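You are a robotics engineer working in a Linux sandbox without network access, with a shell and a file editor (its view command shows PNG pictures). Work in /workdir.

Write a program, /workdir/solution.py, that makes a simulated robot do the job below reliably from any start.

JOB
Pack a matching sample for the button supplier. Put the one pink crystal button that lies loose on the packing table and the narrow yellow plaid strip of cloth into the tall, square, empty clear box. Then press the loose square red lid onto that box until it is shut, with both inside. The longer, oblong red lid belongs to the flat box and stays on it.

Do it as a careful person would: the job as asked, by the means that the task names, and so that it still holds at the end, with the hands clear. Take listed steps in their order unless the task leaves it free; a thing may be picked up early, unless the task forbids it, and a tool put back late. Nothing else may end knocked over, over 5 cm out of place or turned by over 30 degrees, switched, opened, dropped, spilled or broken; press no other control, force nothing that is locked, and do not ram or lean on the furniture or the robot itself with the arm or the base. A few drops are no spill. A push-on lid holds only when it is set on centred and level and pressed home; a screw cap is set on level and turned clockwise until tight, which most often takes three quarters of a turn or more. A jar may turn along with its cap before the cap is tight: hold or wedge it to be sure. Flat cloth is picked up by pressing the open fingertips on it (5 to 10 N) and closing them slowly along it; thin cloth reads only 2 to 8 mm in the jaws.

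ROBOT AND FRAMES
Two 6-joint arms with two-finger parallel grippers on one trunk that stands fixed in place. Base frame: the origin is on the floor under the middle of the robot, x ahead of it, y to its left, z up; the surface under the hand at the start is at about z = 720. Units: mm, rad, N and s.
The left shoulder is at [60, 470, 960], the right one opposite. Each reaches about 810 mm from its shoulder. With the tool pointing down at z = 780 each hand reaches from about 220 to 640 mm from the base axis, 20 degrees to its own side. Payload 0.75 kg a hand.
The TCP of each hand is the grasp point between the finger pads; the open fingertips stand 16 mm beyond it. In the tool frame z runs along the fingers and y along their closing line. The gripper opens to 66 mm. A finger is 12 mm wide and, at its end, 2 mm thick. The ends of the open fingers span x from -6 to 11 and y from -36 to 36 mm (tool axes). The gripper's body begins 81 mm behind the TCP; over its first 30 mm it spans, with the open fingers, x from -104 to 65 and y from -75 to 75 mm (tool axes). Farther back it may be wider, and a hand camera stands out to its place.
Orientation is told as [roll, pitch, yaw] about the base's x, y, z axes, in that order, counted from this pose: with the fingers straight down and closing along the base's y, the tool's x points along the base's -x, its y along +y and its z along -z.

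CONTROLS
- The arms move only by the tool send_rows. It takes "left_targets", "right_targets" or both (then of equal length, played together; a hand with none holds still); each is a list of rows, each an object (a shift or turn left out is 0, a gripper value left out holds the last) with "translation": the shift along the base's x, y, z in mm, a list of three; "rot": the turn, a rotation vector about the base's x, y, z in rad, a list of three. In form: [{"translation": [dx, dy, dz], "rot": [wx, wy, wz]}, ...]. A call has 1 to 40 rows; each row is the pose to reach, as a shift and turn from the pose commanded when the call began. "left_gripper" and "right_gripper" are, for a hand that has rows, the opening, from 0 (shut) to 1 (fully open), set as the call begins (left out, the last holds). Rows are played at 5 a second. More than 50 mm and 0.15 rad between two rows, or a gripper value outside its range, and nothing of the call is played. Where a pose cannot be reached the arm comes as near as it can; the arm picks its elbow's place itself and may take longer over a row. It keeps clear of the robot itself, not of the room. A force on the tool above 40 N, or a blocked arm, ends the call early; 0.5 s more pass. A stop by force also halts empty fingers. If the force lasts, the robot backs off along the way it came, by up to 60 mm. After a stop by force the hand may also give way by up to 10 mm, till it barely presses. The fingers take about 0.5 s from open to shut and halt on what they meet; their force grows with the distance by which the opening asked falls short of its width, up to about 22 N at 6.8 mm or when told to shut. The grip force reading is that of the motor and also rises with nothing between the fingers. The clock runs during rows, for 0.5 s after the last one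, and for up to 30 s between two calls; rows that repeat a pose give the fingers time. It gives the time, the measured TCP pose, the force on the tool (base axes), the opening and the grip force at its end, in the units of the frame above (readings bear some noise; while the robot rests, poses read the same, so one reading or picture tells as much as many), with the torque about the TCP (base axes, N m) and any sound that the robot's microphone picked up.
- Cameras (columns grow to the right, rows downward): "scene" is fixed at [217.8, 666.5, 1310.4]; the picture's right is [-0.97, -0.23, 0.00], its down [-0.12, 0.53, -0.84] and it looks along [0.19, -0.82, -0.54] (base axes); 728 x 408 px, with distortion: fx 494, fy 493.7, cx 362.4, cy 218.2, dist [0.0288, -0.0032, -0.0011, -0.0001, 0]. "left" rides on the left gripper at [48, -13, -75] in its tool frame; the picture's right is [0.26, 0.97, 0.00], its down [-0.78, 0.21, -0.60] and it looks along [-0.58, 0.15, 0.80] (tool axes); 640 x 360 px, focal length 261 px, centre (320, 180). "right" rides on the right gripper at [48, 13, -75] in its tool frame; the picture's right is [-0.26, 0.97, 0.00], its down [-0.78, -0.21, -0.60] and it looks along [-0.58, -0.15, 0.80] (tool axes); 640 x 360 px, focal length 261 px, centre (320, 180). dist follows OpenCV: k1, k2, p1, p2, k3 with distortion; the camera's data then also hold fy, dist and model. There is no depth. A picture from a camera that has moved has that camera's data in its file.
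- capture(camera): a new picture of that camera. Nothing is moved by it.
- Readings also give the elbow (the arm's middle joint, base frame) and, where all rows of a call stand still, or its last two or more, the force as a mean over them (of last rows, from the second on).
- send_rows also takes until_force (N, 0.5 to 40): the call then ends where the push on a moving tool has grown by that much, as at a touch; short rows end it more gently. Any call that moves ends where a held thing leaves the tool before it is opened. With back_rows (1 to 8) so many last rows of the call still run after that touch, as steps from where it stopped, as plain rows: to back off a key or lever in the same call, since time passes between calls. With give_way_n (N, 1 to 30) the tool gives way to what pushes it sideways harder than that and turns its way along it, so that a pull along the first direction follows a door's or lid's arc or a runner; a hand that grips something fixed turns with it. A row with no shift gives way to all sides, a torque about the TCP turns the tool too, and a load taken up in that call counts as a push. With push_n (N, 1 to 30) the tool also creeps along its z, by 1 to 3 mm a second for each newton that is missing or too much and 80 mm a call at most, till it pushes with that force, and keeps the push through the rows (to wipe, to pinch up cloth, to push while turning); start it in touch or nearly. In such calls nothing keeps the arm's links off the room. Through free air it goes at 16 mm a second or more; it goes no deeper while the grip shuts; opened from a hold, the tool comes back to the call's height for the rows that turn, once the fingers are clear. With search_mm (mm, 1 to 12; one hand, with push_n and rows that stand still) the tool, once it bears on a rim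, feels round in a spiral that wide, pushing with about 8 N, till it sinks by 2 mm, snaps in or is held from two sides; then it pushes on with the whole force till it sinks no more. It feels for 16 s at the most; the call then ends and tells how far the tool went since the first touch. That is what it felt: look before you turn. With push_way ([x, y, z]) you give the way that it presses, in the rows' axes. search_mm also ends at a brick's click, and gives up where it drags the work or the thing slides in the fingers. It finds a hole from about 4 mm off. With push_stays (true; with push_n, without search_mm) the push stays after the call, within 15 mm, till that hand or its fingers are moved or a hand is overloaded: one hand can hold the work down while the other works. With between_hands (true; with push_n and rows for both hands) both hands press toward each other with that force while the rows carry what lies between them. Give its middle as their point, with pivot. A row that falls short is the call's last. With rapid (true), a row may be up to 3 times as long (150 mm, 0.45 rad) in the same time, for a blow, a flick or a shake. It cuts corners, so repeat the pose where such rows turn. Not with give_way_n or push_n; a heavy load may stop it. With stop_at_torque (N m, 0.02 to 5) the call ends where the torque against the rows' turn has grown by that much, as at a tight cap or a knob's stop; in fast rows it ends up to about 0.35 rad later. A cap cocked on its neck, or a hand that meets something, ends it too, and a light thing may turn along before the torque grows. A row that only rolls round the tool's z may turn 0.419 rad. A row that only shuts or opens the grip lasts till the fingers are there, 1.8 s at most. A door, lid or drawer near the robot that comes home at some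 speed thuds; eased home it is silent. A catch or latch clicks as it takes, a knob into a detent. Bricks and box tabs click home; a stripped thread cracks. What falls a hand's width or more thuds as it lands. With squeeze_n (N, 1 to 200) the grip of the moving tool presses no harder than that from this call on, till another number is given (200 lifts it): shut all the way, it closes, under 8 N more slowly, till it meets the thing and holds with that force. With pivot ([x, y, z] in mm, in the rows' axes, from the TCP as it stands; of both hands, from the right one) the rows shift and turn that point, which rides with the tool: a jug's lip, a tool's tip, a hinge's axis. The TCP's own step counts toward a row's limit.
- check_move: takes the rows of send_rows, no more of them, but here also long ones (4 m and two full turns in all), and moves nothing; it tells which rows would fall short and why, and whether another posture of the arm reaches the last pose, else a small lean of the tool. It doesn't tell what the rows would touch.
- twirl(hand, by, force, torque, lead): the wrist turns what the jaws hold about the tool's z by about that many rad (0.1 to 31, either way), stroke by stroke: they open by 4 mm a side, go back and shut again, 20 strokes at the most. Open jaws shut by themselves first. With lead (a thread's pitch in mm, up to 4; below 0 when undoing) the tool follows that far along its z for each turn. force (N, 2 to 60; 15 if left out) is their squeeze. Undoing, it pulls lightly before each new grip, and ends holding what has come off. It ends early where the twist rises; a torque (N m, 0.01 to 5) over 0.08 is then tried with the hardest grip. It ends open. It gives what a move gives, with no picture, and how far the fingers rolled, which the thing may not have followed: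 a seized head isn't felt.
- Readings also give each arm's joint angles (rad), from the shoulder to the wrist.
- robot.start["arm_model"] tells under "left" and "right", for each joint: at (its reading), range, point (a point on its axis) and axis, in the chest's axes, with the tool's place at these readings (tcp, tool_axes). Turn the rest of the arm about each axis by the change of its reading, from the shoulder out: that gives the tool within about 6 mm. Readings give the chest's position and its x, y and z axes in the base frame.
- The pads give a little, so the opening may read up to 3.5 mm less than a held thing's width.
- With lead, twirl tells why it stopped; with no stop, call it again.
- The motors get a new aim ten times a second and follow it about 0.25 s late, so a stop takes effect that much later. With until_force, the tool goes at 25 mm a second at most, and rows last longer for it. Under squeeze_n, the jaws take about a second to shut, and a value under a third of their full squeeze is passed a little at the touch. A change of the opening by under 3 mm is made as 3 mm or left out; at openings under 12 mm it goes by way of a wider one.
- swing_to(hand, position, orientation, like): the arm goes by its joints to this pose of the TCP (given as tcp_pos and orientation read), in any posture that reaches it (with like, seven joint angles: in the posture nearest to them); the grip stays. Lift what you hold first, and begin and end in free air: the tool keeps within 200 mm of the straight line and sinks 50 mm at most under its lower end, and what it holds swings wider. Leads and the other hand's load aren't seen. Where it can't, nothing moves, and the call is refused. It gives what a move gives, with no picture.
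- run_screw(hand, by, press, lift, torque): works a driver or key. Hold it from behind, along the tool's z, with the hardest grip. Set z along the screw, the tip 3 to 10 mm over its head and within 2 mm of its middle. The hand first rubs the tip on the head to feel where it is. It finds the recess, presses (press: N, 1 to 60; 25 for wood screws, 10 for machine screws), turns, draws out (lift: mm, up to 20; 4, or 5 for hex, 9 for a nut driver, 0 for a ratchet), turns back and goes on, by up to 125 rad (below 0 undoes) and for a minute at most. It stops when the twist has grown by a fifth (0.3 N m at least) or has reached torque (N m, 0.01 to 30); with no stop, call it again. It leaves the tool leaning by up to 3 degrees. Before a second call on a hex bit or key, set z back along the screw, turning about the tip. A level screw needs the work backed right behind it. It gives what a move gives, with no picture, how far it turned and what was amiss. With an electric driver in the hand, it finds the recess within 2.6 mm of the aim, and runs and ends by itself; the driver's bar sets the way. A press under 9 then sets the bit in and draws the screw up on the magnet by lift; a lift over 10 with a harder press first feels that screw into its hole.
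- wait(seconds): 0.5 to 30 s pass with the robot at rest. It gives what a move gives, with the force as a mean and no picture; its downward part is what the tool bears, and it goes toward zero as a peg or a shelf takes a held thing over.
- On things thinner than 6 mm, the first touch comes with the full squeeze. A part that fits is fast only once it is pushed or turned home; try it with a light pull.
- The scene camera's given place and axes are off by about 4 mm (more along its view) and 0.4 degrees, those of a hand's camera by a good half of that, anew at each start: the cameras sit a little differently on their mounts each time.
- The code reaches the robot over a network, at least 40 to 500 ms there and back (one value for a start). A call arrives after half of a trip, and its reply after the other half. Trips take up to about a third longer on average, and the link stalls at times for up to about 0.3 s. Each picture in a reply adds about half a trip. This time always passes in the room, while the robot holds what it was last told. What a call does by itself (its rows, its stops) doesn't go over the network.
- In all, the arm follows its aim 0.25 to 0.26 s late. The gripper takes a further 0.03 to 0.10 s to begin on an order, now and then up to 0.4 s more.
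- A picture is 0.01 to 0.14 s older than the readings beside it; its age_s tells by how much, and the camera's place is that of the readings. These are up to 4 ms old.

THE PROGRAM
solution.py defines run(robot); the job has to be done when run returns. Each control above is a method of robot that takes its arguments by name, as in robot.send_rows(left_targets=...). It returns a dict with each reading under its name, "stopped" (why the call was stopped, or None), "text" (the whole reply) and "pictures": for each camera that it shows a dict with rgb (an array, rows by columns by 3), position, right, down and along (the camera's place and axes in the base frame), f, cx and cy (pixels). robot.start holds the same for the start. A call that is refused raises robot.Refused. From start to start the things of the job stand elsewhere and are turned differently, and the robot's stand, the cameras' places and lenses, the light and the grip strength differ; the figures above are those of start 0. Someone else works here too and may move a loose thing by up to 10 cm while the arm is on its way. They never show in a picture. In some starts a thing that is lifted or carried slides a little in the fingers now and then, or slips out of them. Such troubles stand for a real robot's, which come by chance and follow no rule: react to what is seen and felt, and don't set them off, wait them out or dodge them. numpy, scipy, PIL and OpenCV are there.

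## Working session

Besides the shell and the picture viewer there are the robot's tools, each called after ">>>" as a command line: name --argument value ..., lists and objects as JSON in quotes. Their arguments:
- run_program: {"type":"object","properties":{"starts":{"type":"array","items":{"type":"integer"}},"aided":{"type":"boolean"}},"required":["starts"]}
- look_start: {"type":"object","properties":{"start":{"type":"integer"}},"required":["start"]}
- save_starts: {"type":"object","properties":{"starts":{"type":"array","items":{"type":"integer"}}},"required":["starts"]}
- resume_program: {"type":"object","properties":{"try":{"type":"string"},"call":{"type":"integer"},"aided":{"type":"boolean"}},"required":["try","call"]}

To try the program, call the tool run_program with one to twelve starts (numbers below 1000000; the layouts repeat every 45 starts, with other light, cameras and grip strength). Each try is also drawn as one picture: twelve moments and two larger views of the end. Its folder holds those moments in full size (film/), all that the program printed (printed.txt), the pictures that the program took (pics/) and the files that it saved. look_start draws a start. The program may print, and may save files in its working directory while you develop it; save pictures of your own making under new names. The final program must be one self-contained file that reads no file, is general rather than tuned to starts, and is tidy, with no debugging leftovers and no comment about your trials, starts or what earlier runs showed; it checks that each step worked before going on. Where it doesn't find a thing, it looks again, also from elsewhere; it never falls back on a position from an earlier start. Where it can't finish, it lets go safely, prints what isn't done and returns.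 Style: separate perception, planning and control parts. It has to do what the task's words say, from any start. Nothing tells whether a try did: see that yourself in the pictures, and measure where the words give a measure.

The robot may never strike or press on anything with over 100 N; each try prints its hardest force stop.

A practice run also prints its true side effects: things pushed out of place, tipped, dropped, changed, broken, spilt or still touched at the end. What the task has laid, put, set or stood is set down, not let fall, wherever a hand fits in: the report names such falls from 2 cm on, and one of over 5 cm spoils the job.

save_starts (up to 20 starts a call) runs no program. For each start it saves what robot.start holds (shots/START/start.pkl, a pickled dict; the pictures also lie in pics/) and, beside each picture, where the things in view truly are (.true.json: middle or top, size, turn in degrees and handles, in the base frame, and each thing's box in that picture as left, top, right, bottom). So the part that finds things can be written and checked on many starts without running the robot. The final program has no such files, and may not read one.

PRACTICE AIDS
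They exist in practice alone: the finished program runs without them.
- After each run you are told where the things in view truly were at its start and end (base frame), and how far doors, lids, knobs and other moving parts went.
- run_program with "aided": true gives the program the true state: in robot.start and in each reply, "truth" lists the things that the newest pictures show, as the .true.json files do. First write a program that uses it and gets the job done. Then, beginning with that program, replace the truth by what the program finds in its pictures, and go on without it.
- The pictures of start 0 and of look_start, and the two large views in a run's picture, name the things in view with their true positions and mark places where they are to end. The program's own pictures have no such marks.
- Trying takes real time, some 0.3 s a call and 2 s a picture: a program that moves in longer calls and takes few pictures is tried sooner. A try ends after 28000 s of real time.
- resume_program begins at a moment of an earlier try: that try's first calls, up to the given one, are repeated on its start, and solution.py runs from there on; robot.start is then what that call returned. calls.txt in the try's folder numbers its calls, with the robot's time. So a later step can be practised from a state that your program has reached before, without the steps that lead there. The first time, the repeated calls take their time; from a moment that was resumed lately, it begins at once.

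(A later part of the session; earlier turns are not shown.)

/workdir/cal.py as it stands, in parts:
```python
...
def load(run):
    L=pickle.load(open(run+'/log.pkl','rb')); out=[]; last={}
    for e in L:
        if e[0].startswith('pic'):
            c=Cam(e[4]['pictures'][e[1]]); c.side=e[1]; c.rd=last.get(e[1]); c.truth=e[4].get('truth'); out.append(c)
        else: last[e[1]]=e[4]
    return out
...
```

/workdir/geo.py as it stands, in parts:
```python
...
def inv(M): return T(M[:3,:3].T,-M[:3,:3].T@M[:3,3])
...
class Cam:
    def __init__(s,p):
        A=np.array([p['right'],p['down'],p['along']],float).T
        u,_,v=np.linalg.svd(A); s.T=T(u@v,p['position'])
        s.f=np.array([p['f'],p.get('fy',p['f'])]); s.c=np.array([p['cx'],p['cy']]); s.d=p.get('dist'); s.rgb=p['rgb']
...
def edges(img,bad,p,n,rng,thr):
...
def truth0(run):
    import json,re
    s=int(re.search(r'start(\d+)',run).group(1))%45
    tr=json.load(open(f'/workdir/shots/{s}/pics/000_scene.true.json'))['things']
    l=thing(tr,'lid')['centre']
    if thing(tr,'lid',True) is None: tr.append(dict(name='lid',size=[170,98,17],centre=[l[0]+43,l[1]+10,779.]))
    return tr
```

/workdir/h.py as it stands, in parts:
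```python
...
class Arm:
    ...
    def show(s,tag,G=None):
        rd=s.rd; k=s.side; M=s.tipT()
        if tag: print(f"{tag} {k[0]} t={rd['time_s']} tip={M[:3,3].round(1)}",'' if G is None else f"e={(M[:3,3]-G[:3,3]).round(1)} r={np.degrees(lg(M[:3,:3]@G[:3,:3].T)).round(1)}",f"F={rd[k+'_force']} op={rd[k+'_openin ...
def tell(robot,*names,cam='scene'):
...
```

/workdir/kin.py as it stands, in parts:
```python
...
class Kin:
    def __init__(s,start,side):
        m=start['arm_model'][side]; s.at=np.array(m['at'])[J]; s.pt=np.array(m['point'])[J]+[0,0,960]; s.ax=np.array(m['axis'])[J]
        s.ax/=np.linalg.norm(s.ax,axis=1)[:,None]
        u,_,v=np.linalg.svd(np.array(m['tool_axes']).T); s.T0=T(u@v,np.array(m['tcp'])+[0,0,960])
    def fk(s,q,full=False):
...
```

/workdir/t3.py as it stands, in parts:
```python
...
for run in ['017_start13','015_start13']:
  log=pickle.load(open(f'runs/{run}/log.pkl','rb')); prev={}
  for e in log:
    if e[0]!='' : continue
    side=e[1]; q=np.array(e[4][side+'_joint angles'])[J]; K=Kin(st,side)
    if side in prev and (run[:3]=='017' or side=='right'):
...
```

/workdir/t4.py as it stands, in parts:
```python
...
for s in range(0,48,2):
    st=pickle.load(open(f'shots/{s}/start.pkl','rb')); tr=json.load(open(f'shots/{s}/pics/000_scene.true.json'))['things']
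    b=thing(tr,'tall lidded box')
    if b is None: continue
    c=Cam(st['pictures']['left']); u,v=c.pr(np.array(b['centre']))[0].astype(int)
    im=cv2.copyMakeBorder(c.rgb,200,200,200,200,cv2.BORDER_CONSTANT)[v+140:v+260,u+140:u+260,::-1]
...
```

View /workdir/v/a.png

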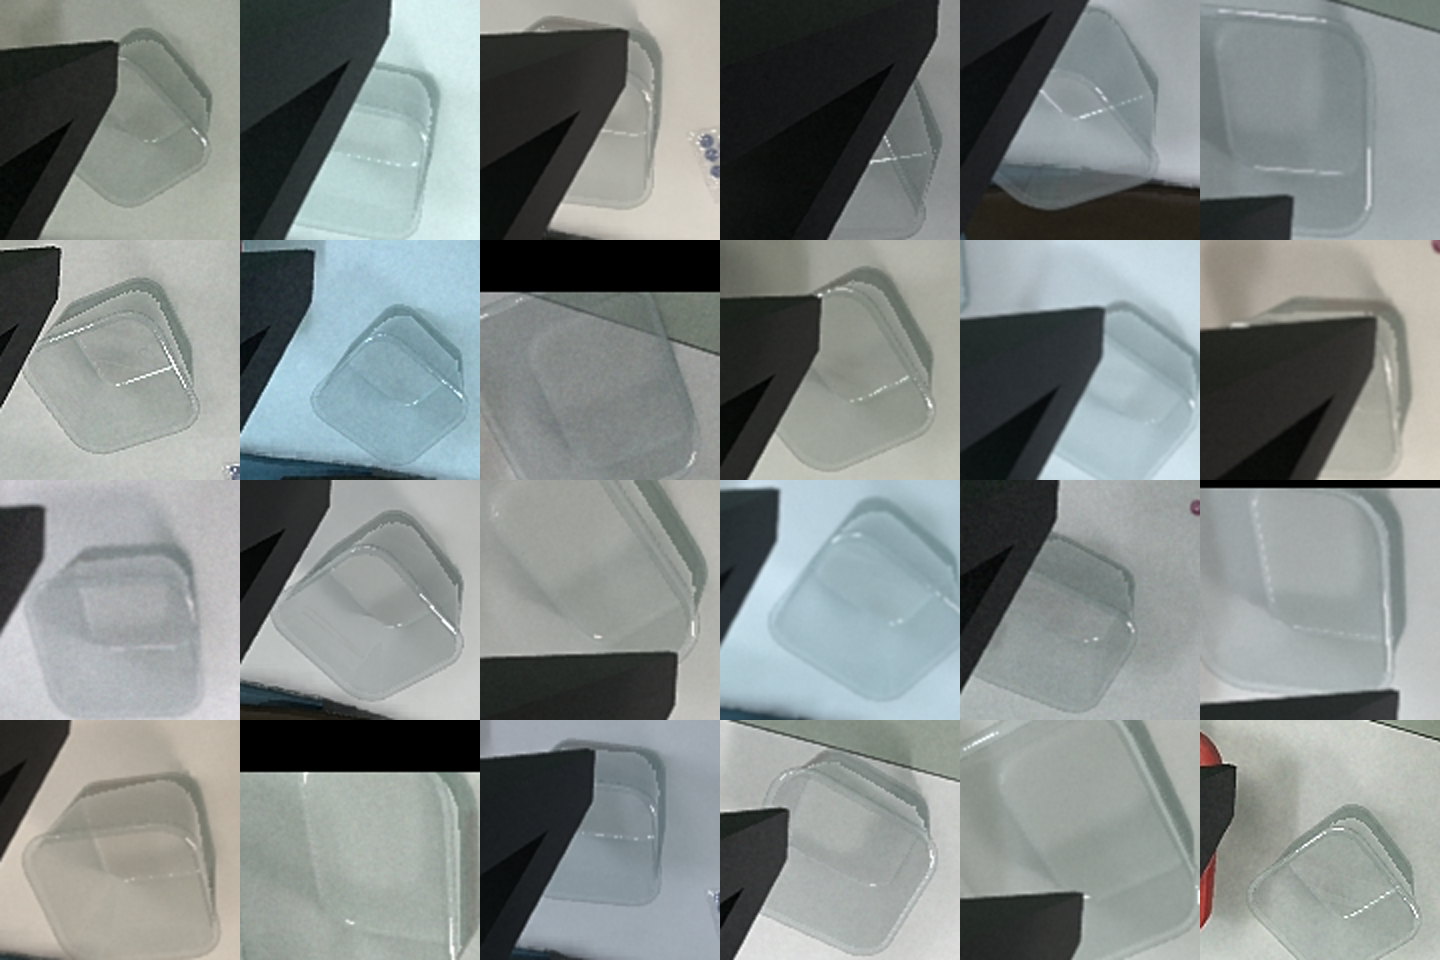

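```bash
mkdir -p /workdir/src && cd /workdir/src && cat > a_base.py <<'EOF'
"""Pack the loose pink button and the plaid strip into the tall clear box and press its lid shut.

Perception fits the outlines of known shapes in the pictures and feeds them to one filter, which
estimates where the things are and how far the joint readings and the cameras are off.  Planning
chooses hand poses and sliding paths from these estimates.  Control moves the soft arms to true
poses.  The job strings the steps together and checks each of them.

Lengths are in mm and angles in rad.  A pose is a 4 x 4 matrix; a hand's pose is that of the point
between its fingertips, with the tool's axes.
"""
from collections import namedtuple
from itertools import product

import cv2
import numpy as np
from scipy.spatial.transform import Rotation

SIDES = ("left", "right")
TABLE = 720.0
WORK_AREA = ((150.0, 730.0), (-330.0, 470.0))
BOX_HEIGHT = 93.0
BOX_WALL = 55.0
LID_RIM = 55.0
LID_RECESS = 5.0
LID_SEAT = 92.5
DEGREE = np.pi / 180


class Trouble(Exception):
    """A step cannot be finished."""


# ======================================================================================
# Geometry
# ======================================================================================

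def shift(x=0.0, y=0.0, z=0.0):
    pose = np.eye(4)
    pose[:3, 3] = x, y, z
    return pose


def turn(x=0.0, y=0.0, z=0.0):
    """The pose that turns by a rotation vector."""
    pose = np.eye(4)
    pose[:3, :3] = cv2.Rodrigues(np.array([x, y, z], float))[0]
    return pose


def from_twist(twist):
    return shift(*twist[:3]) @ turn(*twist[3:])


def to_twist(pose):
    return np.r_[pose[:3, 3], Rotation.from_matrix(pose[:3, :3]).as_rotvec()]


def invert(pose):
    inverse = np.eye(4)
    inverse[:3, :3] = pose[:3, :3].T
    inverse[:3, 3] = -pose[:3, 3] @ pose[:3, :3]
    return inverse


def transform(pose, points):
    return np.asarray(points, float) @ pose[:3, :3].T + pose[:3, 3]


def adjoint(pose):
    """Carries a twist from the pose's own frame to its parent frame."""
    rotation = pose[:3, :3]
    return np.block([[rotation, np.cross(pose[:3, 3], rotation.T).T], [np.zeros((3, 3)), rotation]])


def from_axes(axes, position):
    """The pose with these three axes, made exactly square."""
    left, _, right = np.linalg.svd(np.array(axes, float).T)
    pose = shift(*position)
    pose[:3, :3] = left @ right
    return pose


def upright(x, y, z, yaw=0.0):
    return shift(x, y, z) @ turn(z=yaw)


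def placed_at(pose, position):
    moved = pose.copy()
    moved[:3, 3] = position
    return moved


def yaw_of(pose):
    return np.arctan2(pose[1, 0], pose[0, 0])


def tilt_of(pose):
    return np.arccos(np.clip(pose[2, 2], -1, 1))


def step_between(start, end):
    """Shift and rotation vector from one pose to another, in base axes."""
    return np.r_[end[:3, 3] - start[:3, 3], to_twist(end @ invert(start))[3:]]


def blend(start, end, share):
    step = step_between(start, end) * share
    return placed_at(turn(*step[3:]) @ start, start[:3, 3] + step[:3])


def flat_distance(a, b):
    return float(np.hypot(*(a[:2, 3] - b[:2, 3])))


def wrap(angle, period=2 * np.pi):
    return (angle + period / 2) % period - period / 2


DOWN = turn(y=np.pi)
FINGERTIP = shift(5.5, 0.0, 16.0)


class Kinematics:
    """The chain of one arm, from its six joint angles to the fingertips."""

    JOINTS = [0, 1, 3, 4, 5, 6]
    WRIST = np.array([-5.5, 0.0, -216.0])

    def __init__(self, start, side):
        model, chest = start["arm_model"][side], np.array(start["chest position"])
        self.zero = np.array(model["at"])[self.JOINTS]
        self.limits = np.array(model["range"])[self.JOINTS].T
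        self.points = np.array(model["point"])[self.JOINTS] + chest
        self.axes = np.array(model["axis"])[self.JOINTS]
        self.axes /= np.linalg.norm(self.axes, axis=1, keepdims=True)
        self.home = from_axes(model["tool_axes"], model["tcp"] + chest) @ FINGERTIP
        self.shoulder = self.points[1]

    def chain(self, joints):
        """The hand's pose and, column by column, each joint's twist in the base frame."""
        pose, points, axes = np.eye(4), [], []
        for angle, point, axis in zip(joints - self.zero, self.points, self.axes):
            points.append(transform(pose, point))
            axes.append(pose[:3, :3] @ axis)
            link = turn(*(axis * angle))
            link[:3, 3] = point - link[:3, :3] @ point
            pose = pose @ link
        return pose @ self.home, np.c_[np.cross(points, axes), axes].T

    def hand(self, joints):
        return self.chain(joints)[0]

    def solve(self, goal, joints):
        """Joint angles for a pose, near the given ones; None if there are none."""
        weights = np.repeat([1.0, 200.0], 3)
        for _ in range(40):
            pose, twists = self.chain(joints)
            error = step_between(pose, goal) * weights
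            if np.abs(error).max() < 0.02:
                return joints
            slope = adjoint(shift(*-pose[:3, 3])) @ twists * weights[:, None]
            step = np.linalg.solve(slope.T @ slope + 25 * np.eye(6), slope.T @ error)
            joints = joints + step * min(1.0, 0.4 / np.abs(step).max())
        return None

    def posture(self, goal):
        """Joint angles for a pose with the elbow up and the forearm unrolled, or None."""
        bearing = self.bearing(transform(goal, self.WRIST))
        ahead = self.bearing(transform(self.home, self.WRIST))
        waist = self.zero[0] + (bearing - ahead) * np.sign(self.axes[0, 2])
        joints = np.array([waist, 0.3, 1.5, 0.0, 1.2, 0.0])
        pose, twists = self.chain(joints)
        across = (invert(pose) @ goal)[:2, :2]
        roll = np.arctan2(across[1, 0] - across[0, 1], across[0, 0] + across[1, 1])
        joints[5] = roll * np.sign(twists[3:, 5] @ pose[:3, 2])
        joints = self.solve(goal, joints)
        if joints is None:
            return None
        joints[5] = wrap(joints[5])
        inside = (joints > self.limits[0] + 0.15) & (joints < self.limits[1] - 0.15)
        return joints if inside.all() and abs(joints[3]) < 1.3 and joints[4] > 0.25 else None

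    def stretch(self, pose):
        """How far the wrist is from the shoulder."""
        return float(np.linalg.norm(transform(pose, self.WRIST) - self.shoulder))

    def bearing(self, point):
        return np.arctan2(point[1] - self.shoulder[1], point[0] - self.shoulder[0])

    def range_to(self, point):
        return float(np.hypot(*(point[:2] - self.shoulder[:2])))


EOF
cat > b_see.py <<'EOF'
# ======================================================================================
# Perception
# ======================================================================================

def rounded_ring(half_x, half_y, radius, z):
    angles = (np.arange(4)[:, None] + np.linspace(0, 1, 7)) * np.pi / 2
    corners = np.array([[1, 1], [-1, 1], [-1, -1], [1, -1]]) * [half_x - radius, half_y - radius]
    x, y = corners[:, :1] + radius * np.cos(angles), corners[:, 1:] + radius * np.sin(angles)
    return np.c_[x.ravel(), y.ravel(), np.full(x.size, z)]


def lid_hull(half_x, half_y, radius):
    profile = ((0.7, -8.6), (0.0, 5.6), (0.4, 7.0), (1.4, 8.1), (3.0, 8.6))
    return np.vstack([rounded_ring(half_x - inset, half_y - inset, radius - inset, z) for inset, z in profile])


Shape = namedtuple("Shape", "hull feature contrast symmetry")
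SHAPES = {
    "lid": Shape(lid_hull(62.3, 62.3, 28.6), "red", 0.15, np.pi / 2),
    "oblong lid": Shape(lid_hull(84.8, 48.8, 29.4), "red", 0.15, np.pi),
    "box": Shape(np.vstack([rounded_ring(59, 59, 26.5, 91.8), rounded_ring(59, 59, 26.5, 89.8),
                            rounded_ring(49.1, 49.1, 21.5, 1.5)]), "shade", 0.04, np.pi / 2),
}
Fit = namedtuple("Fit", "view information gradient support coverage surprise")


def table_white(rgb):
    """The colour in which a camera shows the white table."""
    pixels = rgb.reshape(-1, 3)[::7].astype(np.float32)
    order = np.argsort(pixels.sum(axis=1))
    return np.median(pixels[order[int(0.8 * len(order)):int(0.95 * len(order))]], axis=0)


class Picture:
    """One picture: its lens, its colour features and the joint readings that belong to it."""

    def __init__(self, camera, data, joints, white):
        self.camera, self.joints = camera, joints
        self.focal = np.array([data["f"], data.get("fy", data["f"])])
        self.centre = np.array([data["cx"], data["cy"]]) - 0.5
        self.distortion = np.array(data.get("dist") or np.zeros(5), float)
        colour = cv2.GaussianBlur(data["rgb"].astype(np.float32), (0, 0), 0.7) / white
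        red, green, blue = cv2.split(colour)
        brightest = colour.max(axis=2)
        self.features = {
            "red": red - green,
            "shade": 1 - colour.mean(axis=2),
            "pink": np.minimum(red - green, 2.5 * (blue - green)) / (brightest + 0.1),
            "yellow": (np.minimum(red, green) - blue - np.abs(red - 1.15 * green) / 2) / (brightest + 0.1),
        }
        self.is_red = (red - np.maximum(green, blue)) > 0.35 * brightest + 0.03
        self.is_dark = (brightest < 0.36) & ~self.is_red
        self.blind = {"red": self.is_dark.astype(np.float32),
                      "shade": (self.is_dark | self.is_red).astype(np.float32)}

    def project(self, points):
        """Pixels of points that are given in the camera's frame."""
        plane = points[..., :2] / np.maximum(points[..., 2:], 1.0)
        if self.distortion.any():
            k1, k2, p1, p2, k3 = self.distortion
            x, y = plane[..., 0], plane[..., 1]
            r2 = np.minimum(x * x + y * y, 2.0)
            gain = 1 + r2 * (k1 + r2 * (k2 + r2 * k3)) + 2 * (p1 * y + p2 * x)
            plane = np.stack([x * gain + p2 * r2, y * gain + p1 * r2], axis=-1)
        return plane * self.focal + self.centre

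    def cast(self, camera, pixels, height):
        """Where the rays through these pixels meet a level plane."""
        plane = (np.reshape(pixels, (-1, 1, 2)) - self.centre) / self.focal
        plane = cv2.undistortPoints(plane, np.eye(3), self.distortion)[:, 0]
        rays = np.c_[plane, np.ones(len(plane))] @ camera[:3, :3].T
        return camera[:3, 3] + rays * (height - camera[2, 3]) / np.minimum(rays[:, 2:], -1e-3)

    def top_view(self, camera, image, middle, height, half, outside=0.0):
        """An image resampled onto a level square, one cell to the mm, with rows along x."""
        steps = np.arange(-half, half + 1.0)
        x, y = np.meshgrid(middle[0] + steps, middle[1] + steps, indexing="ij")
        points = np.stack([x, y, np.full_like(x, height)], axis=-1)
        return sample(image, self.project(transform(invert(camera), points)), outside)


def sample(image, pixels, outside=0.0):
    return cv2.remap(image.astype(np.float32, copy=False), pixels.astype(np.float32), None,
                     cv2.INTER_LINEAR, borderMode=cv2.BORDER_CONSTANT, borderValue=outside)


def silhouette(picture, shape, view, count):
    """Points along a convex shape's outline: on the shape, in the picture, and outward normals."""
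    seen = transform(view, shape.hull)
    pixels = picture.project(seen)
    first = cv2.convexHull(pixels.astype(np.float32), returnPoints=False)[:, 0]
    second = np.roll(first, -1)
    sides = pixels[second] - pixels[first]
    lengths = np.hypot(*sides.T) + 1e-9
    ends = np.cumsum(lengths)
    along = np.arange(count) * ends[-1] / count
    k = np.searchsorted(ends, along, "right")
    share = 1 - (ends[k] - along) / lengths[k]
    depth = np.maximum(seen[:, 2], 1.0)
    share = share * depth[first[k]] / (share * depth[first[k]] + (1 - share) * depth[second[k]])
    points = shape.hull[first[k]] + share[:, None] * (shape.hull[second[k]] - shape.hull[first[k]])
    normals = sides[k, ::-1] * [1, -1] / lengths[k, None]
    return points, picture.project(transform(view, points)), normals


def outline_score(picture, shape, pixels, normals, gap):
    """How well each row of pixels runs along the edge of the shape's colour; 1 is best."""
    inner, outer = pixels - gap * normals, pixels + gap * normals
    feature, blind = picture.features[shape.feature], picture.blind[shape.feature]
    inside = sample(feature, inner)
    score = np.clip((inside - sample(feature, outer)) / shape.contrast, -1, 1)
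    if shape.feature == "red":
        score = np.where(inside > shape.contrast, np.maximum(score, 0.25), -1)
    return np.where(sample(blind, inner, 1) + sample(blind, outer, 1) > 0.3, 0.1, score).mean(axis=1)


def find_edges(picture, shape, pixels, normals, reach):
    """For each outline point: was an edge found, is it hidden, and how far out does it lie."""
    steps = np.arange(-reach - 1.5, reach + 1.6, 0.5)
    lines = pixels[:, None] + steps[:, None] * normals[:, None]
    beside = 1.5 * normals[:, None, ::-1] * [1, -1]
    values = sum(sample(picture.features[shape.feature], lines + k * beside) for k in (-1, 0, 1)) / 3
    blind = cv2.dilate(sample(picture.blind[shape.feature], lines, 1), np.ones((1, 11))) > 0.3
    drop = np.where(blind[:, 2:-2], 0, values[:, :-4] - values[:, 4:])
    steps = steps[2:-2]
    best = np.argmax((drop * np.exp(-0.5 * (steps / reach) ** 2))[:, 1:-1], axis=1) + 1
    before, peak, after = (drop[np.arange(len(best)), best + k] for k in (-1, 0, 1))
    found = (peak > 0.4 * shape.contrast) & (peak >= np.maximum(before, after)) & (np.minimum(before, after) > 0)
    hidden = blind[:, blind.shape[1] // 2]
    if shape.feature == "red":
        hidden = hidden | (values.min(axis=1) > shape.contrast) & (values[:, -1] > 0.5 * values[:, 0])
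    offset = steps[best] + 0.25 * (before - after) / np.minimum(before - 2 * peak + after, -1e-6)
    return found & ~hidden, hidden, offset


def pixel_slopes(picture, view, points):
    """How the pixels of a shape's points move with a twist of the shape."""
    seen = transform(view, points)
    depth = np.maximum(seen[:, 2], 1.0)[:, None, None]
    by_shift = np.concatenate([np.broadcast_to(np.eye(2), (len(seen), 2, 2)), -seen[:, :2, None] / depth], axis=2)
    by_shift = by_shift * picture.focal[:, None] / depth @ view[:3, :3]
    return np.concatenate([by_shift, np.cross(points[:, None], by_shift)], axis=2)


def coarse_offset(picture, shape, view, spread):
    """The shift in the picture, within the uncertainty, that lays the outline on its edges."""
    points, pixels, normals = silhouette(picture, shape, view, 80)
    slopes = pixel_slopes(picture, view, points)
    common = slopes.mean(axis=0)
    scatter = common @ spread @ common.T + np.eye(2)
    warp = np.sqrt(np.einsum("nij,jk,nik->n", slopes - common, spread, slopes - common).mean())
    gap = float(np.clip(warp, 2, 6))
    radius = min(3.5 * np.sqrt(np.linalg.eigvalsh(scatter)[-1]), 90)
    offsets = np.reshape(np.meshgrid(*2 * [np.linspace(-radius, radius, 2 * int(radius / gap * 1.5) + 1)]), (2, -1)).T
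    unlikely = np.einsum("ni,ij,nj->n", offsets, np.linalg.inv(scatter), offsets)
    scores = outline_score(picture, shape, pixels + offsets[:, None], normals, gap) - 0.005 * unlikely
    return offsets[np.argmax(scores)], gap


def fit_outline(picture, shape, view, spread):
    """Lays a shape on its edges, given its expected pose in the camera and that pose's covariance."""
    if view[2, 3] < 40 or np.abs(view[:2, 3]).max() > 2 * view[2, 3]:
        return None
    tolerance = max(0.9, 0.8 * picture.focal[0] / np.linalg.norm(view[:3, 3]))
    offset, gap = coarse_offset(picture, shape, view, spread)
    error = np.zeros(6)
    for reach in np.ceil(np.array([2 * gap, 2 * gap, 1.5 * gap, gap, 2, 2]) * max(1, tolerance / 1.5)):
        current = view @ from_twist(error)
        points, pixels, normals = silhouette(picture, shape, current, 160)
        found, hidden, distance = find_edges(picture, shape, pixels + offset, normals, reach)
        if found.sum() < 15:
            return None
        slopes = np.einsum("ni,nij->nj", normals, pixel_slopes(picture, current, points))[found]
        misses = distance[found]
        distance = misses + normals[found] @ offset
        for _ in range(4):
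            weights = 0.12 / (0.5 * tolerance) ** 2 / (1 + (misses / max(reach / 4, 0.5 * tolerance)) ** 2)
            information, gradient = slopes.T * weights @ slopes, slopes.T * weights @ distance
            step = np.linalg.solve(np.eye(6) + spread @ information, spread @ gradient - error)
            misses = distance - slopes @ step
        error, offset = error + step, np.zeros(2)
    good = np.sum(np.abs(misses) < tolerance)
    return Fit(current, information, gradient, good / np.sum(~hidden), good / len(hidden),
               error @ np.linalg.solve(spread, error))


def sweep(picture, camera, shape, height, area):
    """The upright poses in an area whose outlines match the picture best, with their scores."""
    cell, to_camera, results = 72.0, invert(camera), []
    offsets = np.array([(x, y, 0.0) for x, y in product(np.arange(-34, 35, 4), repeat=2)]) @ camera[:3, :3]
    for x, y in product(*(np.arange(low + cell / 2, high + cell / 2, cell) for low, high in area)):
        middle = transform(to_camera, [x, y, height + shape.hull[:, 2].mean()])
        if middle[2] < 100 or np.any(np.abs(picture.project(middle) - picture.centre) > picture.centre + 30):
            continue
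        gap, best = max(2.0, 3.0 * picture.focal[0] / middle[2]), (-1.0, None)
        for yaw in np.arange(0, shape.symmetry - 1e-6, 7.5 * DEGREE):
            view = to_camera @ upright(x, y, height, yaw)
            points, _, normals = silhouette(picture, shape, view, 48)
            pixels = picture.project(transform(view, points) + offsets[:, None])
            scores = outline_score(picture, shape, pixels, normals, gap)
            if scores.max() > best[0]:
                best = scores.max(), camera @ shift(*offsets[np.argmax(scores)]) @ view
        results.append(best)
    return sorted(results, key=lambda result: -result[0])


class World:
    """A Kalman filter over the joint offsets, the cameras' mounts and the poses of the things."""

    CAMERAS = ("left", "right", "scene")
    BLOCKS = ("left joints", "right joints", "jitter") + CAMERAS + tuple(SHAPES)

    def __init__(self, start, chains, joints):
        self.chains, self.state, self.holder = chains, {"jitter": np.eye(4)}, {}
        self.covariance = np.zeros((6 * len(self.BLOCKS),) * 2)
        self.last_joints = dict(joints)
        for side in SIDES:
            self.state[side + " joints"] = np.zeros(6)
            self._reset(side + " joints", np.array([1.2, 1.5, 1.5, 2.5, 2.5, 2.5]) * DEGREE)
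        for camera in self.CAMERAS:
            data = start["pictures"][camera]
            pose = from_axes([data["right"], data["down"], data["along"]], data["position"])
            if camera in SIDES:
                pose = invert(chains[camera].hand(joints[camera])) @ pose
            self.state[camera] = pose
            self._reset(camera, np.repeat([1.7, 0.25 * DEGREE] if camera in SIDES else [5, 0.4 * DEGREE], 3))

    def _span(self, block):
        first = 6 * self.BLOCKS.index(block)
        return slice(first, first + 6)

    def _reset(self, block, deviations):
        span = self._span(block)
        self.covariance[span, :] = self.covariance[:, span] = 0
        self.covariance[span, span] = np.diag(np.square(deviations))

    def _locate(self, name, joints, state):
        """The pose of a camera or thing, and its twist in the base frame for each filter entry."""
        pose, slopes = state[name], np.zeros((6, len(self.covariance)))
        side = name if name in SIDES else self.holder.get(name)
        if side:
            hand, slopes[:, self._span(side + " joints")] = self.chains[side].chain(
                joints[side] + state[side + " joints"])
            pose = hand @ pose
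        slopes[:, self._span(name)] = adjoint(pose)
        if name in self.CAMERAS:
            pose = pose @ state["jitter"]
            slopes[:, self._span("jitter")] = adjoint(pose)
        return pose, slopes

    def _view(self, picture, name, state):
        camera, camera_slopes = self._locate(picture.camera, picture.joints, state)
        thing, thing_slopes = self._locate(name, picture.joints, state)
        return invert(camera) @ thing, adjoint(invert(thing)) @ (thing_slopes - camera_slopes)

    def _corrected(self, change):
        return {block: value + change[self._span(block)] if value.ndim == 1
                else value @ from_twist(change[self._span(block)]) for block, value in self.state.items()}

    def offsets(self, side):
        return self.state[side + " joints"]

    def knows(self, name):
        return name in self.state

    def pose(self, name):
        """A thing's pose: in the base frame, or in the frame of the hand that holds it."""
        return self.state[name]

    def camera(self, picture):
        return self._locate(picture.camera, picture.joints, self.state)[0]

    def put(self, name, pose, across, height, tilt, yaw, holder=None):
        """Starts a thing's estimate afresh, with these standard deviations."""
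        self.state[name], self.holder[name] = pose, holder
        self._reset(name, [across, across, height, tilt * DEGREE, tilt * DEGREE, yaw * DEGREE])

    def forget(self, name):
        self.state.pop(name, None)
        self.holder.pop(name, None)

    def begin(self, picture):
        """Allows for the sag that changes with the posture and for each picture's own error."""
        for side in SIDES:
            travel = np.abs(picture.joints[side] - self.last_joints[side]).max()
            span = self._span(side + " joints")
            self.covariance[span, span] += np.eye(6) * travel * (0.06 * DEGREE) ** 2
        self.last_joints = picture.joints
        self.state["jitter"] = np.eye(4)
        self._reset("jitter", np.repeat([0.5, 0.1 * DEGREE], 3))

    def match(self, picture, name):
        view, slopes = self._view(picture, name, self.state)
        return fit_outline(picture, SHAPES[name], view, slopes @ self.covariance @ slopes.T)

    def absorb(self, picture, name, fit):
        change = np.zeros(len(self.covariance))
        for _ in range(3):
            view, slopes = self._view(picture, name, self._corrected(change))
            miss = to_twist(invert(fit.view) @ view) - slopes @ change
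            link = self.covariance @ slopes.T
            gain = link @ np.linalg.inv(np.eye(6) + fit.information @ slopes @ link)
            change = gain @ (fit.gradient - fit.information @ miss)
        self.state = self._corrected(change)
        self.covariance -= gain @ fit.information @ link.T
        self.covariance = (self.covariance + self.covariance.T) / 2

    def track(self, picture, name, coverage=0.25):
        """Refines a thing's pose from a picture; False if it does not show where expected."""
        fit = self.match(picture, name) if self.knows(name) else None
        if fit is None or fit.support < 0.6 or fit.coverage < coverage or fit.surprise > 30:
            return False
        self.absorb(picture, name, fit)
        return True


EOF
cd .. && cat > t5.py <<'EOF'
import pickle,sys,time,json
exec(open('src/a_base.py').read()); exec(open('src/b_see.py').read())
from geo import thing,truth0
np.set_printoptions(suppress=True,precision=2,linewidth=200)
run=sys.argv[1]; s=int(run.split('start')[1]); st=pickle.load(open(f'shots/{s}/start.pkl','rb')); L=pickle.load(open(f'runs/{run}/log.pkl','rb'))
ch={k:Kinematics(st,k) for k in SIDES}; jq=lambda r:{k:np.array(r[k+'_joint angles'])[Kinematics.JOINTS] for k in SIDES}
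W=World(st,ch,jq(st)); white={c:table_white(st['pictures'][c]['rgb']) for c in W.CAMERAS}; print(white)
tr=truth0(run); last=st; n=0; stride=int(sys.argv[2])
for e in L:
    if not e[0].startswith('pic'): last=e[4]; continue
    n+=1
    if e[1]!='scene' and n%stride: continue
    p=Picture(e[1],e[4]['pictures'][e[1]],jq(last),white[e[1]]); W.begin(p); t0=time.time()
    if e[1]=='scene':
        for nm,h,dev in (('lid',791,(15,8,7,6)),('oblong lid',779.5,(15,1,.3,6)),('box',720,(15,.3,.1,6))):
            r=sweep(p,W.camera(p),SHAPES[nm],h,WORK_AREA); print(nm,[(round(float(a),2),b[:2,3].round(),round(yaw_of(b)/DEGREE)) for a,b in r[:3]],time.time()-t0); W.put(nm,r[0][1],*dev)
    o=[]
    for nm in SHAPES:
        f=W.match(p,nm); ok=W.track(p,nm); o.append('--' if f is None else f'{"+" if ok else "!"}{f.support:.2f}/{f.coverage:.2f}/{f.surprise:.0f}')
    print(e[1][0],*o,W.offsets(e[1])/DEGREE if e[1]!='scene' else '',W.pose('box')[:2,3].round(1),W.pose('lid')[:3,3].round(1),'%.2f'%(time.time()-t0))
print(thing(tr,'tall lidded box'),yaw_of(W.pose('box'))/DEGREE,to_twist(W.pose('lid'))[3:]/DEGREE,W.pose('oblong lid')[:3,3])
for k in SIDES: print(W.state[k][:3,3]+FINGERTIP[:3,3], np.sqrt(np.diag(W.covariance)[W._span(k)][:3]))
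EOF
python3 t5.py 007_start13 4;python3 t5.py 007_start18 5
```

```text
{'left': array([215., 224., 232.], dtype=float32), 'right': array([206., 227., 239.], dtype=float32), 'scene': array([171., 181., 184.], dtype=float32)}
{'left': array([172., 173., 164.], dtype=float32), 'right': array([189., 191., 180.], dtype=float32), 'scene': array([162., 172., 168.], dtype=float32)}Traceback (most recent call last):
  File "/workdir/t5.py", line 13, in <module>
    p=Picture(e[1],e[4]['pictures'][e[1]],jq(last),white[e[1]]); W.begin(p); t0=time.time()
  File "<string>", line 41, in __init__
ValueError: The truth value of an array with more than one element is ambiguous. Use a.any() or a.all()
Traceback (most recent call last):
  File "/workdir/t5.py", line 13, in <module>
    p=Picture(e[1],e[4]['pictures'][e[1]],jq(last),white[e[1]]); W.begin(p); t0=time.time()
  File "<string>", line 41, in __init__
ValueError: The truth value of an array with more than one element is ambiguous. Use a.any() or a.all()
```

```bash
cd /workdir && sed -i 's/self.distortion = np.array(data.get("dist") or np.zeros(5), float)/self.distortion = np.zeros(5) if data.get("dist") is None else np.array(data["dist"], float)/' src/b_see.py && python3 t5.py 007_start13 4;python3 t5.py 007_start18 5
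```

```text
{'left': array([215., 224., 232.], dtype=float32), 'right': array([206., 227., 239.], dtype=float32), 'scene': array([171., 181., 184.], dtype=float32)}
lid [(0.84, array([ 392., -128.]), 0), (0.34, array([ 456., -128.]), 0), (0.16, array([ 404., -112.]), 37)] 1.0771079063415527
oblong lid [(0.72, array([ 436., -116.]), 0), (0.38, array([ 412., -112.]), 0), (0.36, array([ 440., -128.]), 15)] 3.1655173301696777
box [(0.85, array([432.,  92.]), 15), (0.8, array([440.,  96.]), 15), (0.57, array([492., 472.]), 0)] 4.171893358230591
s +0.79/0.61/1 +0.76/0.47/0 !0.48/0.48/0  [432.  92.] [ 389.2 -129.4  786.1] 4.22
r +0.71/0.46/4 !0.67/0.21/1 -- [-0.45 -0.08  0.64  3.27  0.59  3.14] [432.  92.] [ 391.9 -128.7  785.9] 0.04
r +0.69/0.57/2 !0.66/0.21/2 +0.67/0.67/3 [-0.96 -0.55  0.07  4.3   0.93  2.17] [435.2  96.4] [ 393.1 -125.   791.5] 0.04
r +0.80/0.66/2 +0.79/0.28/0 !0.64/0.21/0 [-0.97 -0.45 -0.06  4.6   0.9   2.45] [436.1  96.8] [ 392.7 -124.5  791.1] 0.03
r +0.73/0.60/0 !0.67/0.24/0 +0.74/0.56/0 [-0.98 -0.32 -0.26  4.63  0.94  2.43] [436.7  97.6] [ 393.3 -123.7  791. ] 0.03
r +0.86/0.66/1 !0.72/0.23/0 +0.73/0.49/0 [-1.13 -0.05 -0.47  4.65  0.89  2.22] [437.8  98.2] [ 394.8 -123.1  790.7] 0.03
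r +0.75/0.57/0 !0.73/0.24/0 !0.56/0.17/0 [-1.09  0.04 -0.57  4.68  0.9   2.27] [437.7  98.4] [ 394.6 -122.9  790.7] 0.03
l -- !0.56/0.09/1 +0.80/0.76/3 [-0.82 -0.76  0.84  1.55 -0.51  0.72] [440.8  94.9] [ 397.  -126.2  790.8] 0.06
l +0.74/0.38/3 -- +0.88/0.88/1 [-1.   -0.8   0.9   1.95 -1.07  0.82] [441.5  93.8] [ 398.1 -127.   790.1] 0.03
l +0.80/0.43/0 -- +0.87/0.87/0 [-1.   -0.8   0.9   1.96 -1.06  0.8 ] [441.3  94. ] [ 398.  -126.9  790.1] 0.03
l -- +0.75/0.25/1 +0.88/0.88/0 [-1.02 -0.83  0.99  1.87 -1.2   0.8 ] [441.6  94. ] [ 398.2 -126.9  790. ] 0.03
l -- +0.89/0.41/1 +0.86/0.86/0 [-1.   -0.81  1.    1.8  -1.14  0.82] [441.5  94.3] [ 398.1 -126.6  789.9] 0.02
l !0.74/0.16/0 +0.85/0.47/0 +0.80/0.80/1 [-0.92 -0.95  1.16  1.7  -1.28  0.89] [441.7  94.2] [ 398.2 -126.7  789.9] 0.03
l !0.62/0.11/0 -- +0.89/0.78/0 [-0.9  -1.04  1.27  1.67 -1.34  0.94] [441.5  94.3] [ 398.  -126.6  790. ] 0.02
{'name': 'tall lidded box', 'centre': [440.0, 90.0, 766.0], 'size': [117.0, 117.0, 93.0], 'yaw': 15.0, 'tilt': 0, 'foot_top_z': [720.0, 813.0], 'box': [361, 278, 449, 366]} 14.628393254595425 [ 1.5  -6.84 -0.08] [ 440.92 -115.96  779.12]
[ 48.18 -10.34 -75.49] [1.01 1.22 1.35]
[ 49.8   12.6  -73.24] [1.09 1.25 1.45]
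{'left': array([172., 173., 164.], dtype=float32), 'right': array([189., 191., 180.], dtype=float32), 'scene': array([162., 172., 168.], dtype=float32)}
lid [(0.85, array([ 404., -172.]), 0), (0.35, array([ 440., -176.]), 0), (0.12, array([ 504., -188.]), 60)] 0.9093117713928223
oblong lid [(0.72, array([ 448., -164.]), 0), (0.66, array([ 424., -164.]), 0), (0.37, array([ 428., -188.]), 0)] 2.711965322494507
box [(0.8, array([440., -16.]), 45), (0.6, array([432., -52.]), 45), (0.52, array([ 480., -152.]), 0)] 3.6346795558929443
s +0.84/0.65/1 +0.73/0.45/0 !0.47/0.47/0  [440. -16.] [ 402.8 -175.2  788.4] 3.68
r +0.73/0.60/2 +0.63/0.34/1 !0.51/0.36/3 [-0.62 -0.07  0.26 -2.62  1.18  1.07] [440. -16.] [ 402.  -173.8  787.9] 0.05
r +0.65/0.44/7 +0.77/0.27/3 +0.82/0.26/1 [ 0.18  0.08  0.17 -3.34  2.94  1.98] [428.2 -22.7] [ 395.2 -182.9  789.6] 0.03
r +0.64/0.47/0 !0.57/0.31/0 +0.76/0.57/3 [ 0.09  0.11 -0.15 -3.13  3.55  1.91] [424.1 -26.8] [ 392.7 -184.8  789.8] 0.02
r +0.80/0.53/4 !0.55/0.22/1 +0.70/0.40/1 [ 0.07  0.31 -0.46 -3.    3.82  1.87] [422.7 -28.3] [ 391.4 -185.9  790.3] 0.02
r +0.79/0.57/0 !0.51/0.26/0 +0.70/0.47/1 [ 0.08  0.32 -0.65 -2.99  4.06  1.84] [422.3 -28.7] [ 390.9 -186.2  790.8] 0.02
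l !0.37/0.21/5 +0.88/0.45/0 +0.68/0.64/5 [ 0.64 -0.03  0.1   0.82 -1.63  2.05] [424.9 -30. ] [ 392.6 -187.5  790.7] 0.06
l +0.74/0.47/1 !0.55/0.18/0 +0.81/0.81/0 [ 0.46 -0.15  0.43  0.91 -1.56  1.78] [424.9 -29.7] [ 392.4 -187.2  790.8] 0.03
l -- +0.67/0.33/0 +0.70/0.66/0 [ 0.47 -0.13  0.44  0.93 -1.58  1.76] [425.  -29.7] [ 392.4 -187.1  790.8] 0.02
l +0.67/0.44/2 !0.59/0.29/0 +0.85/0.68/1 [ 0.32 -0.19  0.47  0.97 -1.65  1.48] [425.8 -29.7] [ 392.9 -187.1  790.7] 0.03
l !0.97/0.22/0 +0.81/0.34/1 +0.73/0.70/0 [ 0.32 -0.2   0.56  0.95 -1.63  1.49] [425.6 -29.4] [ 392.8 -186.8  790.6] 0.03
{'name': 'tall lidded box', 'centre': [429.0, -23.0, 766.0], 'size': [117.0, 117.0, 93.0], 'yaw': 42.0, 'tilt': 0, 'foot_top_z': [720.0, 813.0], 'box': [322, 281, 424, 384]} 41.68308379283722 [ 1.15 -6.55 -0.21] [ 435.78 -175.89  779.39]
[ 45.75 -13.51 -75.81] [1.15 1.16 1.59]
[ 45.37  11.14 -74.13] [1.1  1.24 1.36]
```

```bash
cd /workdir && cat > dbg.py <<'EOF'
def drawfit(p,rgb,W,names,zoom=3,half=70,centre=None):
    im=cv2.resize(np.ascontiguousarray(rgb[...,::-1]),None,fx=zoom,fy=zoom,interpolation=cv2.INTER_CUBIC); cs=[]
    for nm in names:
        if not W.knows(nm): continue
        f=W.match(p,nm); view=f.view if f is not None else W._view(p,nm,W.state)[0]
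        if view[2,3]<40: continue
        pts,px,n=silhouette(p,SHAPES[nm],view,160); tol=max(0.9,0.8*p.focal[0]/np.linalg.norm(view[:3,3])); fo,hi,d=find_edges(p,SHAPES[nm],px,n,int(np.ceil(2*max(1,tol/1.5))))
        cs.append(px.mean(0))
        for q,a,b,c in zip(px,fo,hi,d):
            col=(255,0,0) if b else (0,255,0) if a and abs(c)<tol else (0,255,255) if a else (255,0,255)
            if abs(q).max()<2000: cv2.circle(im,tuple(int(v) for v in (q+.5)*zoom),1,col,-1)
    if half is None: return im
    c=np.clip(cs[0] if centre is None else centre,half,np.array(rgb.shape[1::-1])-half).astype(int)
    return im[(c[1]-half)*zoom:(c[1]+half)*zoom,(c[0]-half)*zoom:(c[0]+half)*zoom]
def tile(ims,out,cols):
    ims=list(ims)+[ims[0]*0]*(-len(ims)%cols)
    cv2.imwrite(out,np.vstack([np.hstack(ims[i:i+cols]) for i in range(0,len(ims),cols)]))
EOF
sed -e 's/^from geo import thing,truth0/from geo import thing,truth0\nexec(open("dbg.py").read()); IM=[]/' -e 's/^    print(e\[1\]\[0\].*/    IM+=[drawfit(p,e[4]["pictures"][e[1]]["rgb"],W,k,2,90) for k in (("lid","oblong lid"),("box",))]/' t5.py > t5b.py; echo 'tile(IM[:12],"v/a.png",4)' >> t5b.py; python3 t5b.py 007_start18 7 >/dev/null
```

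```text
(no output)
```

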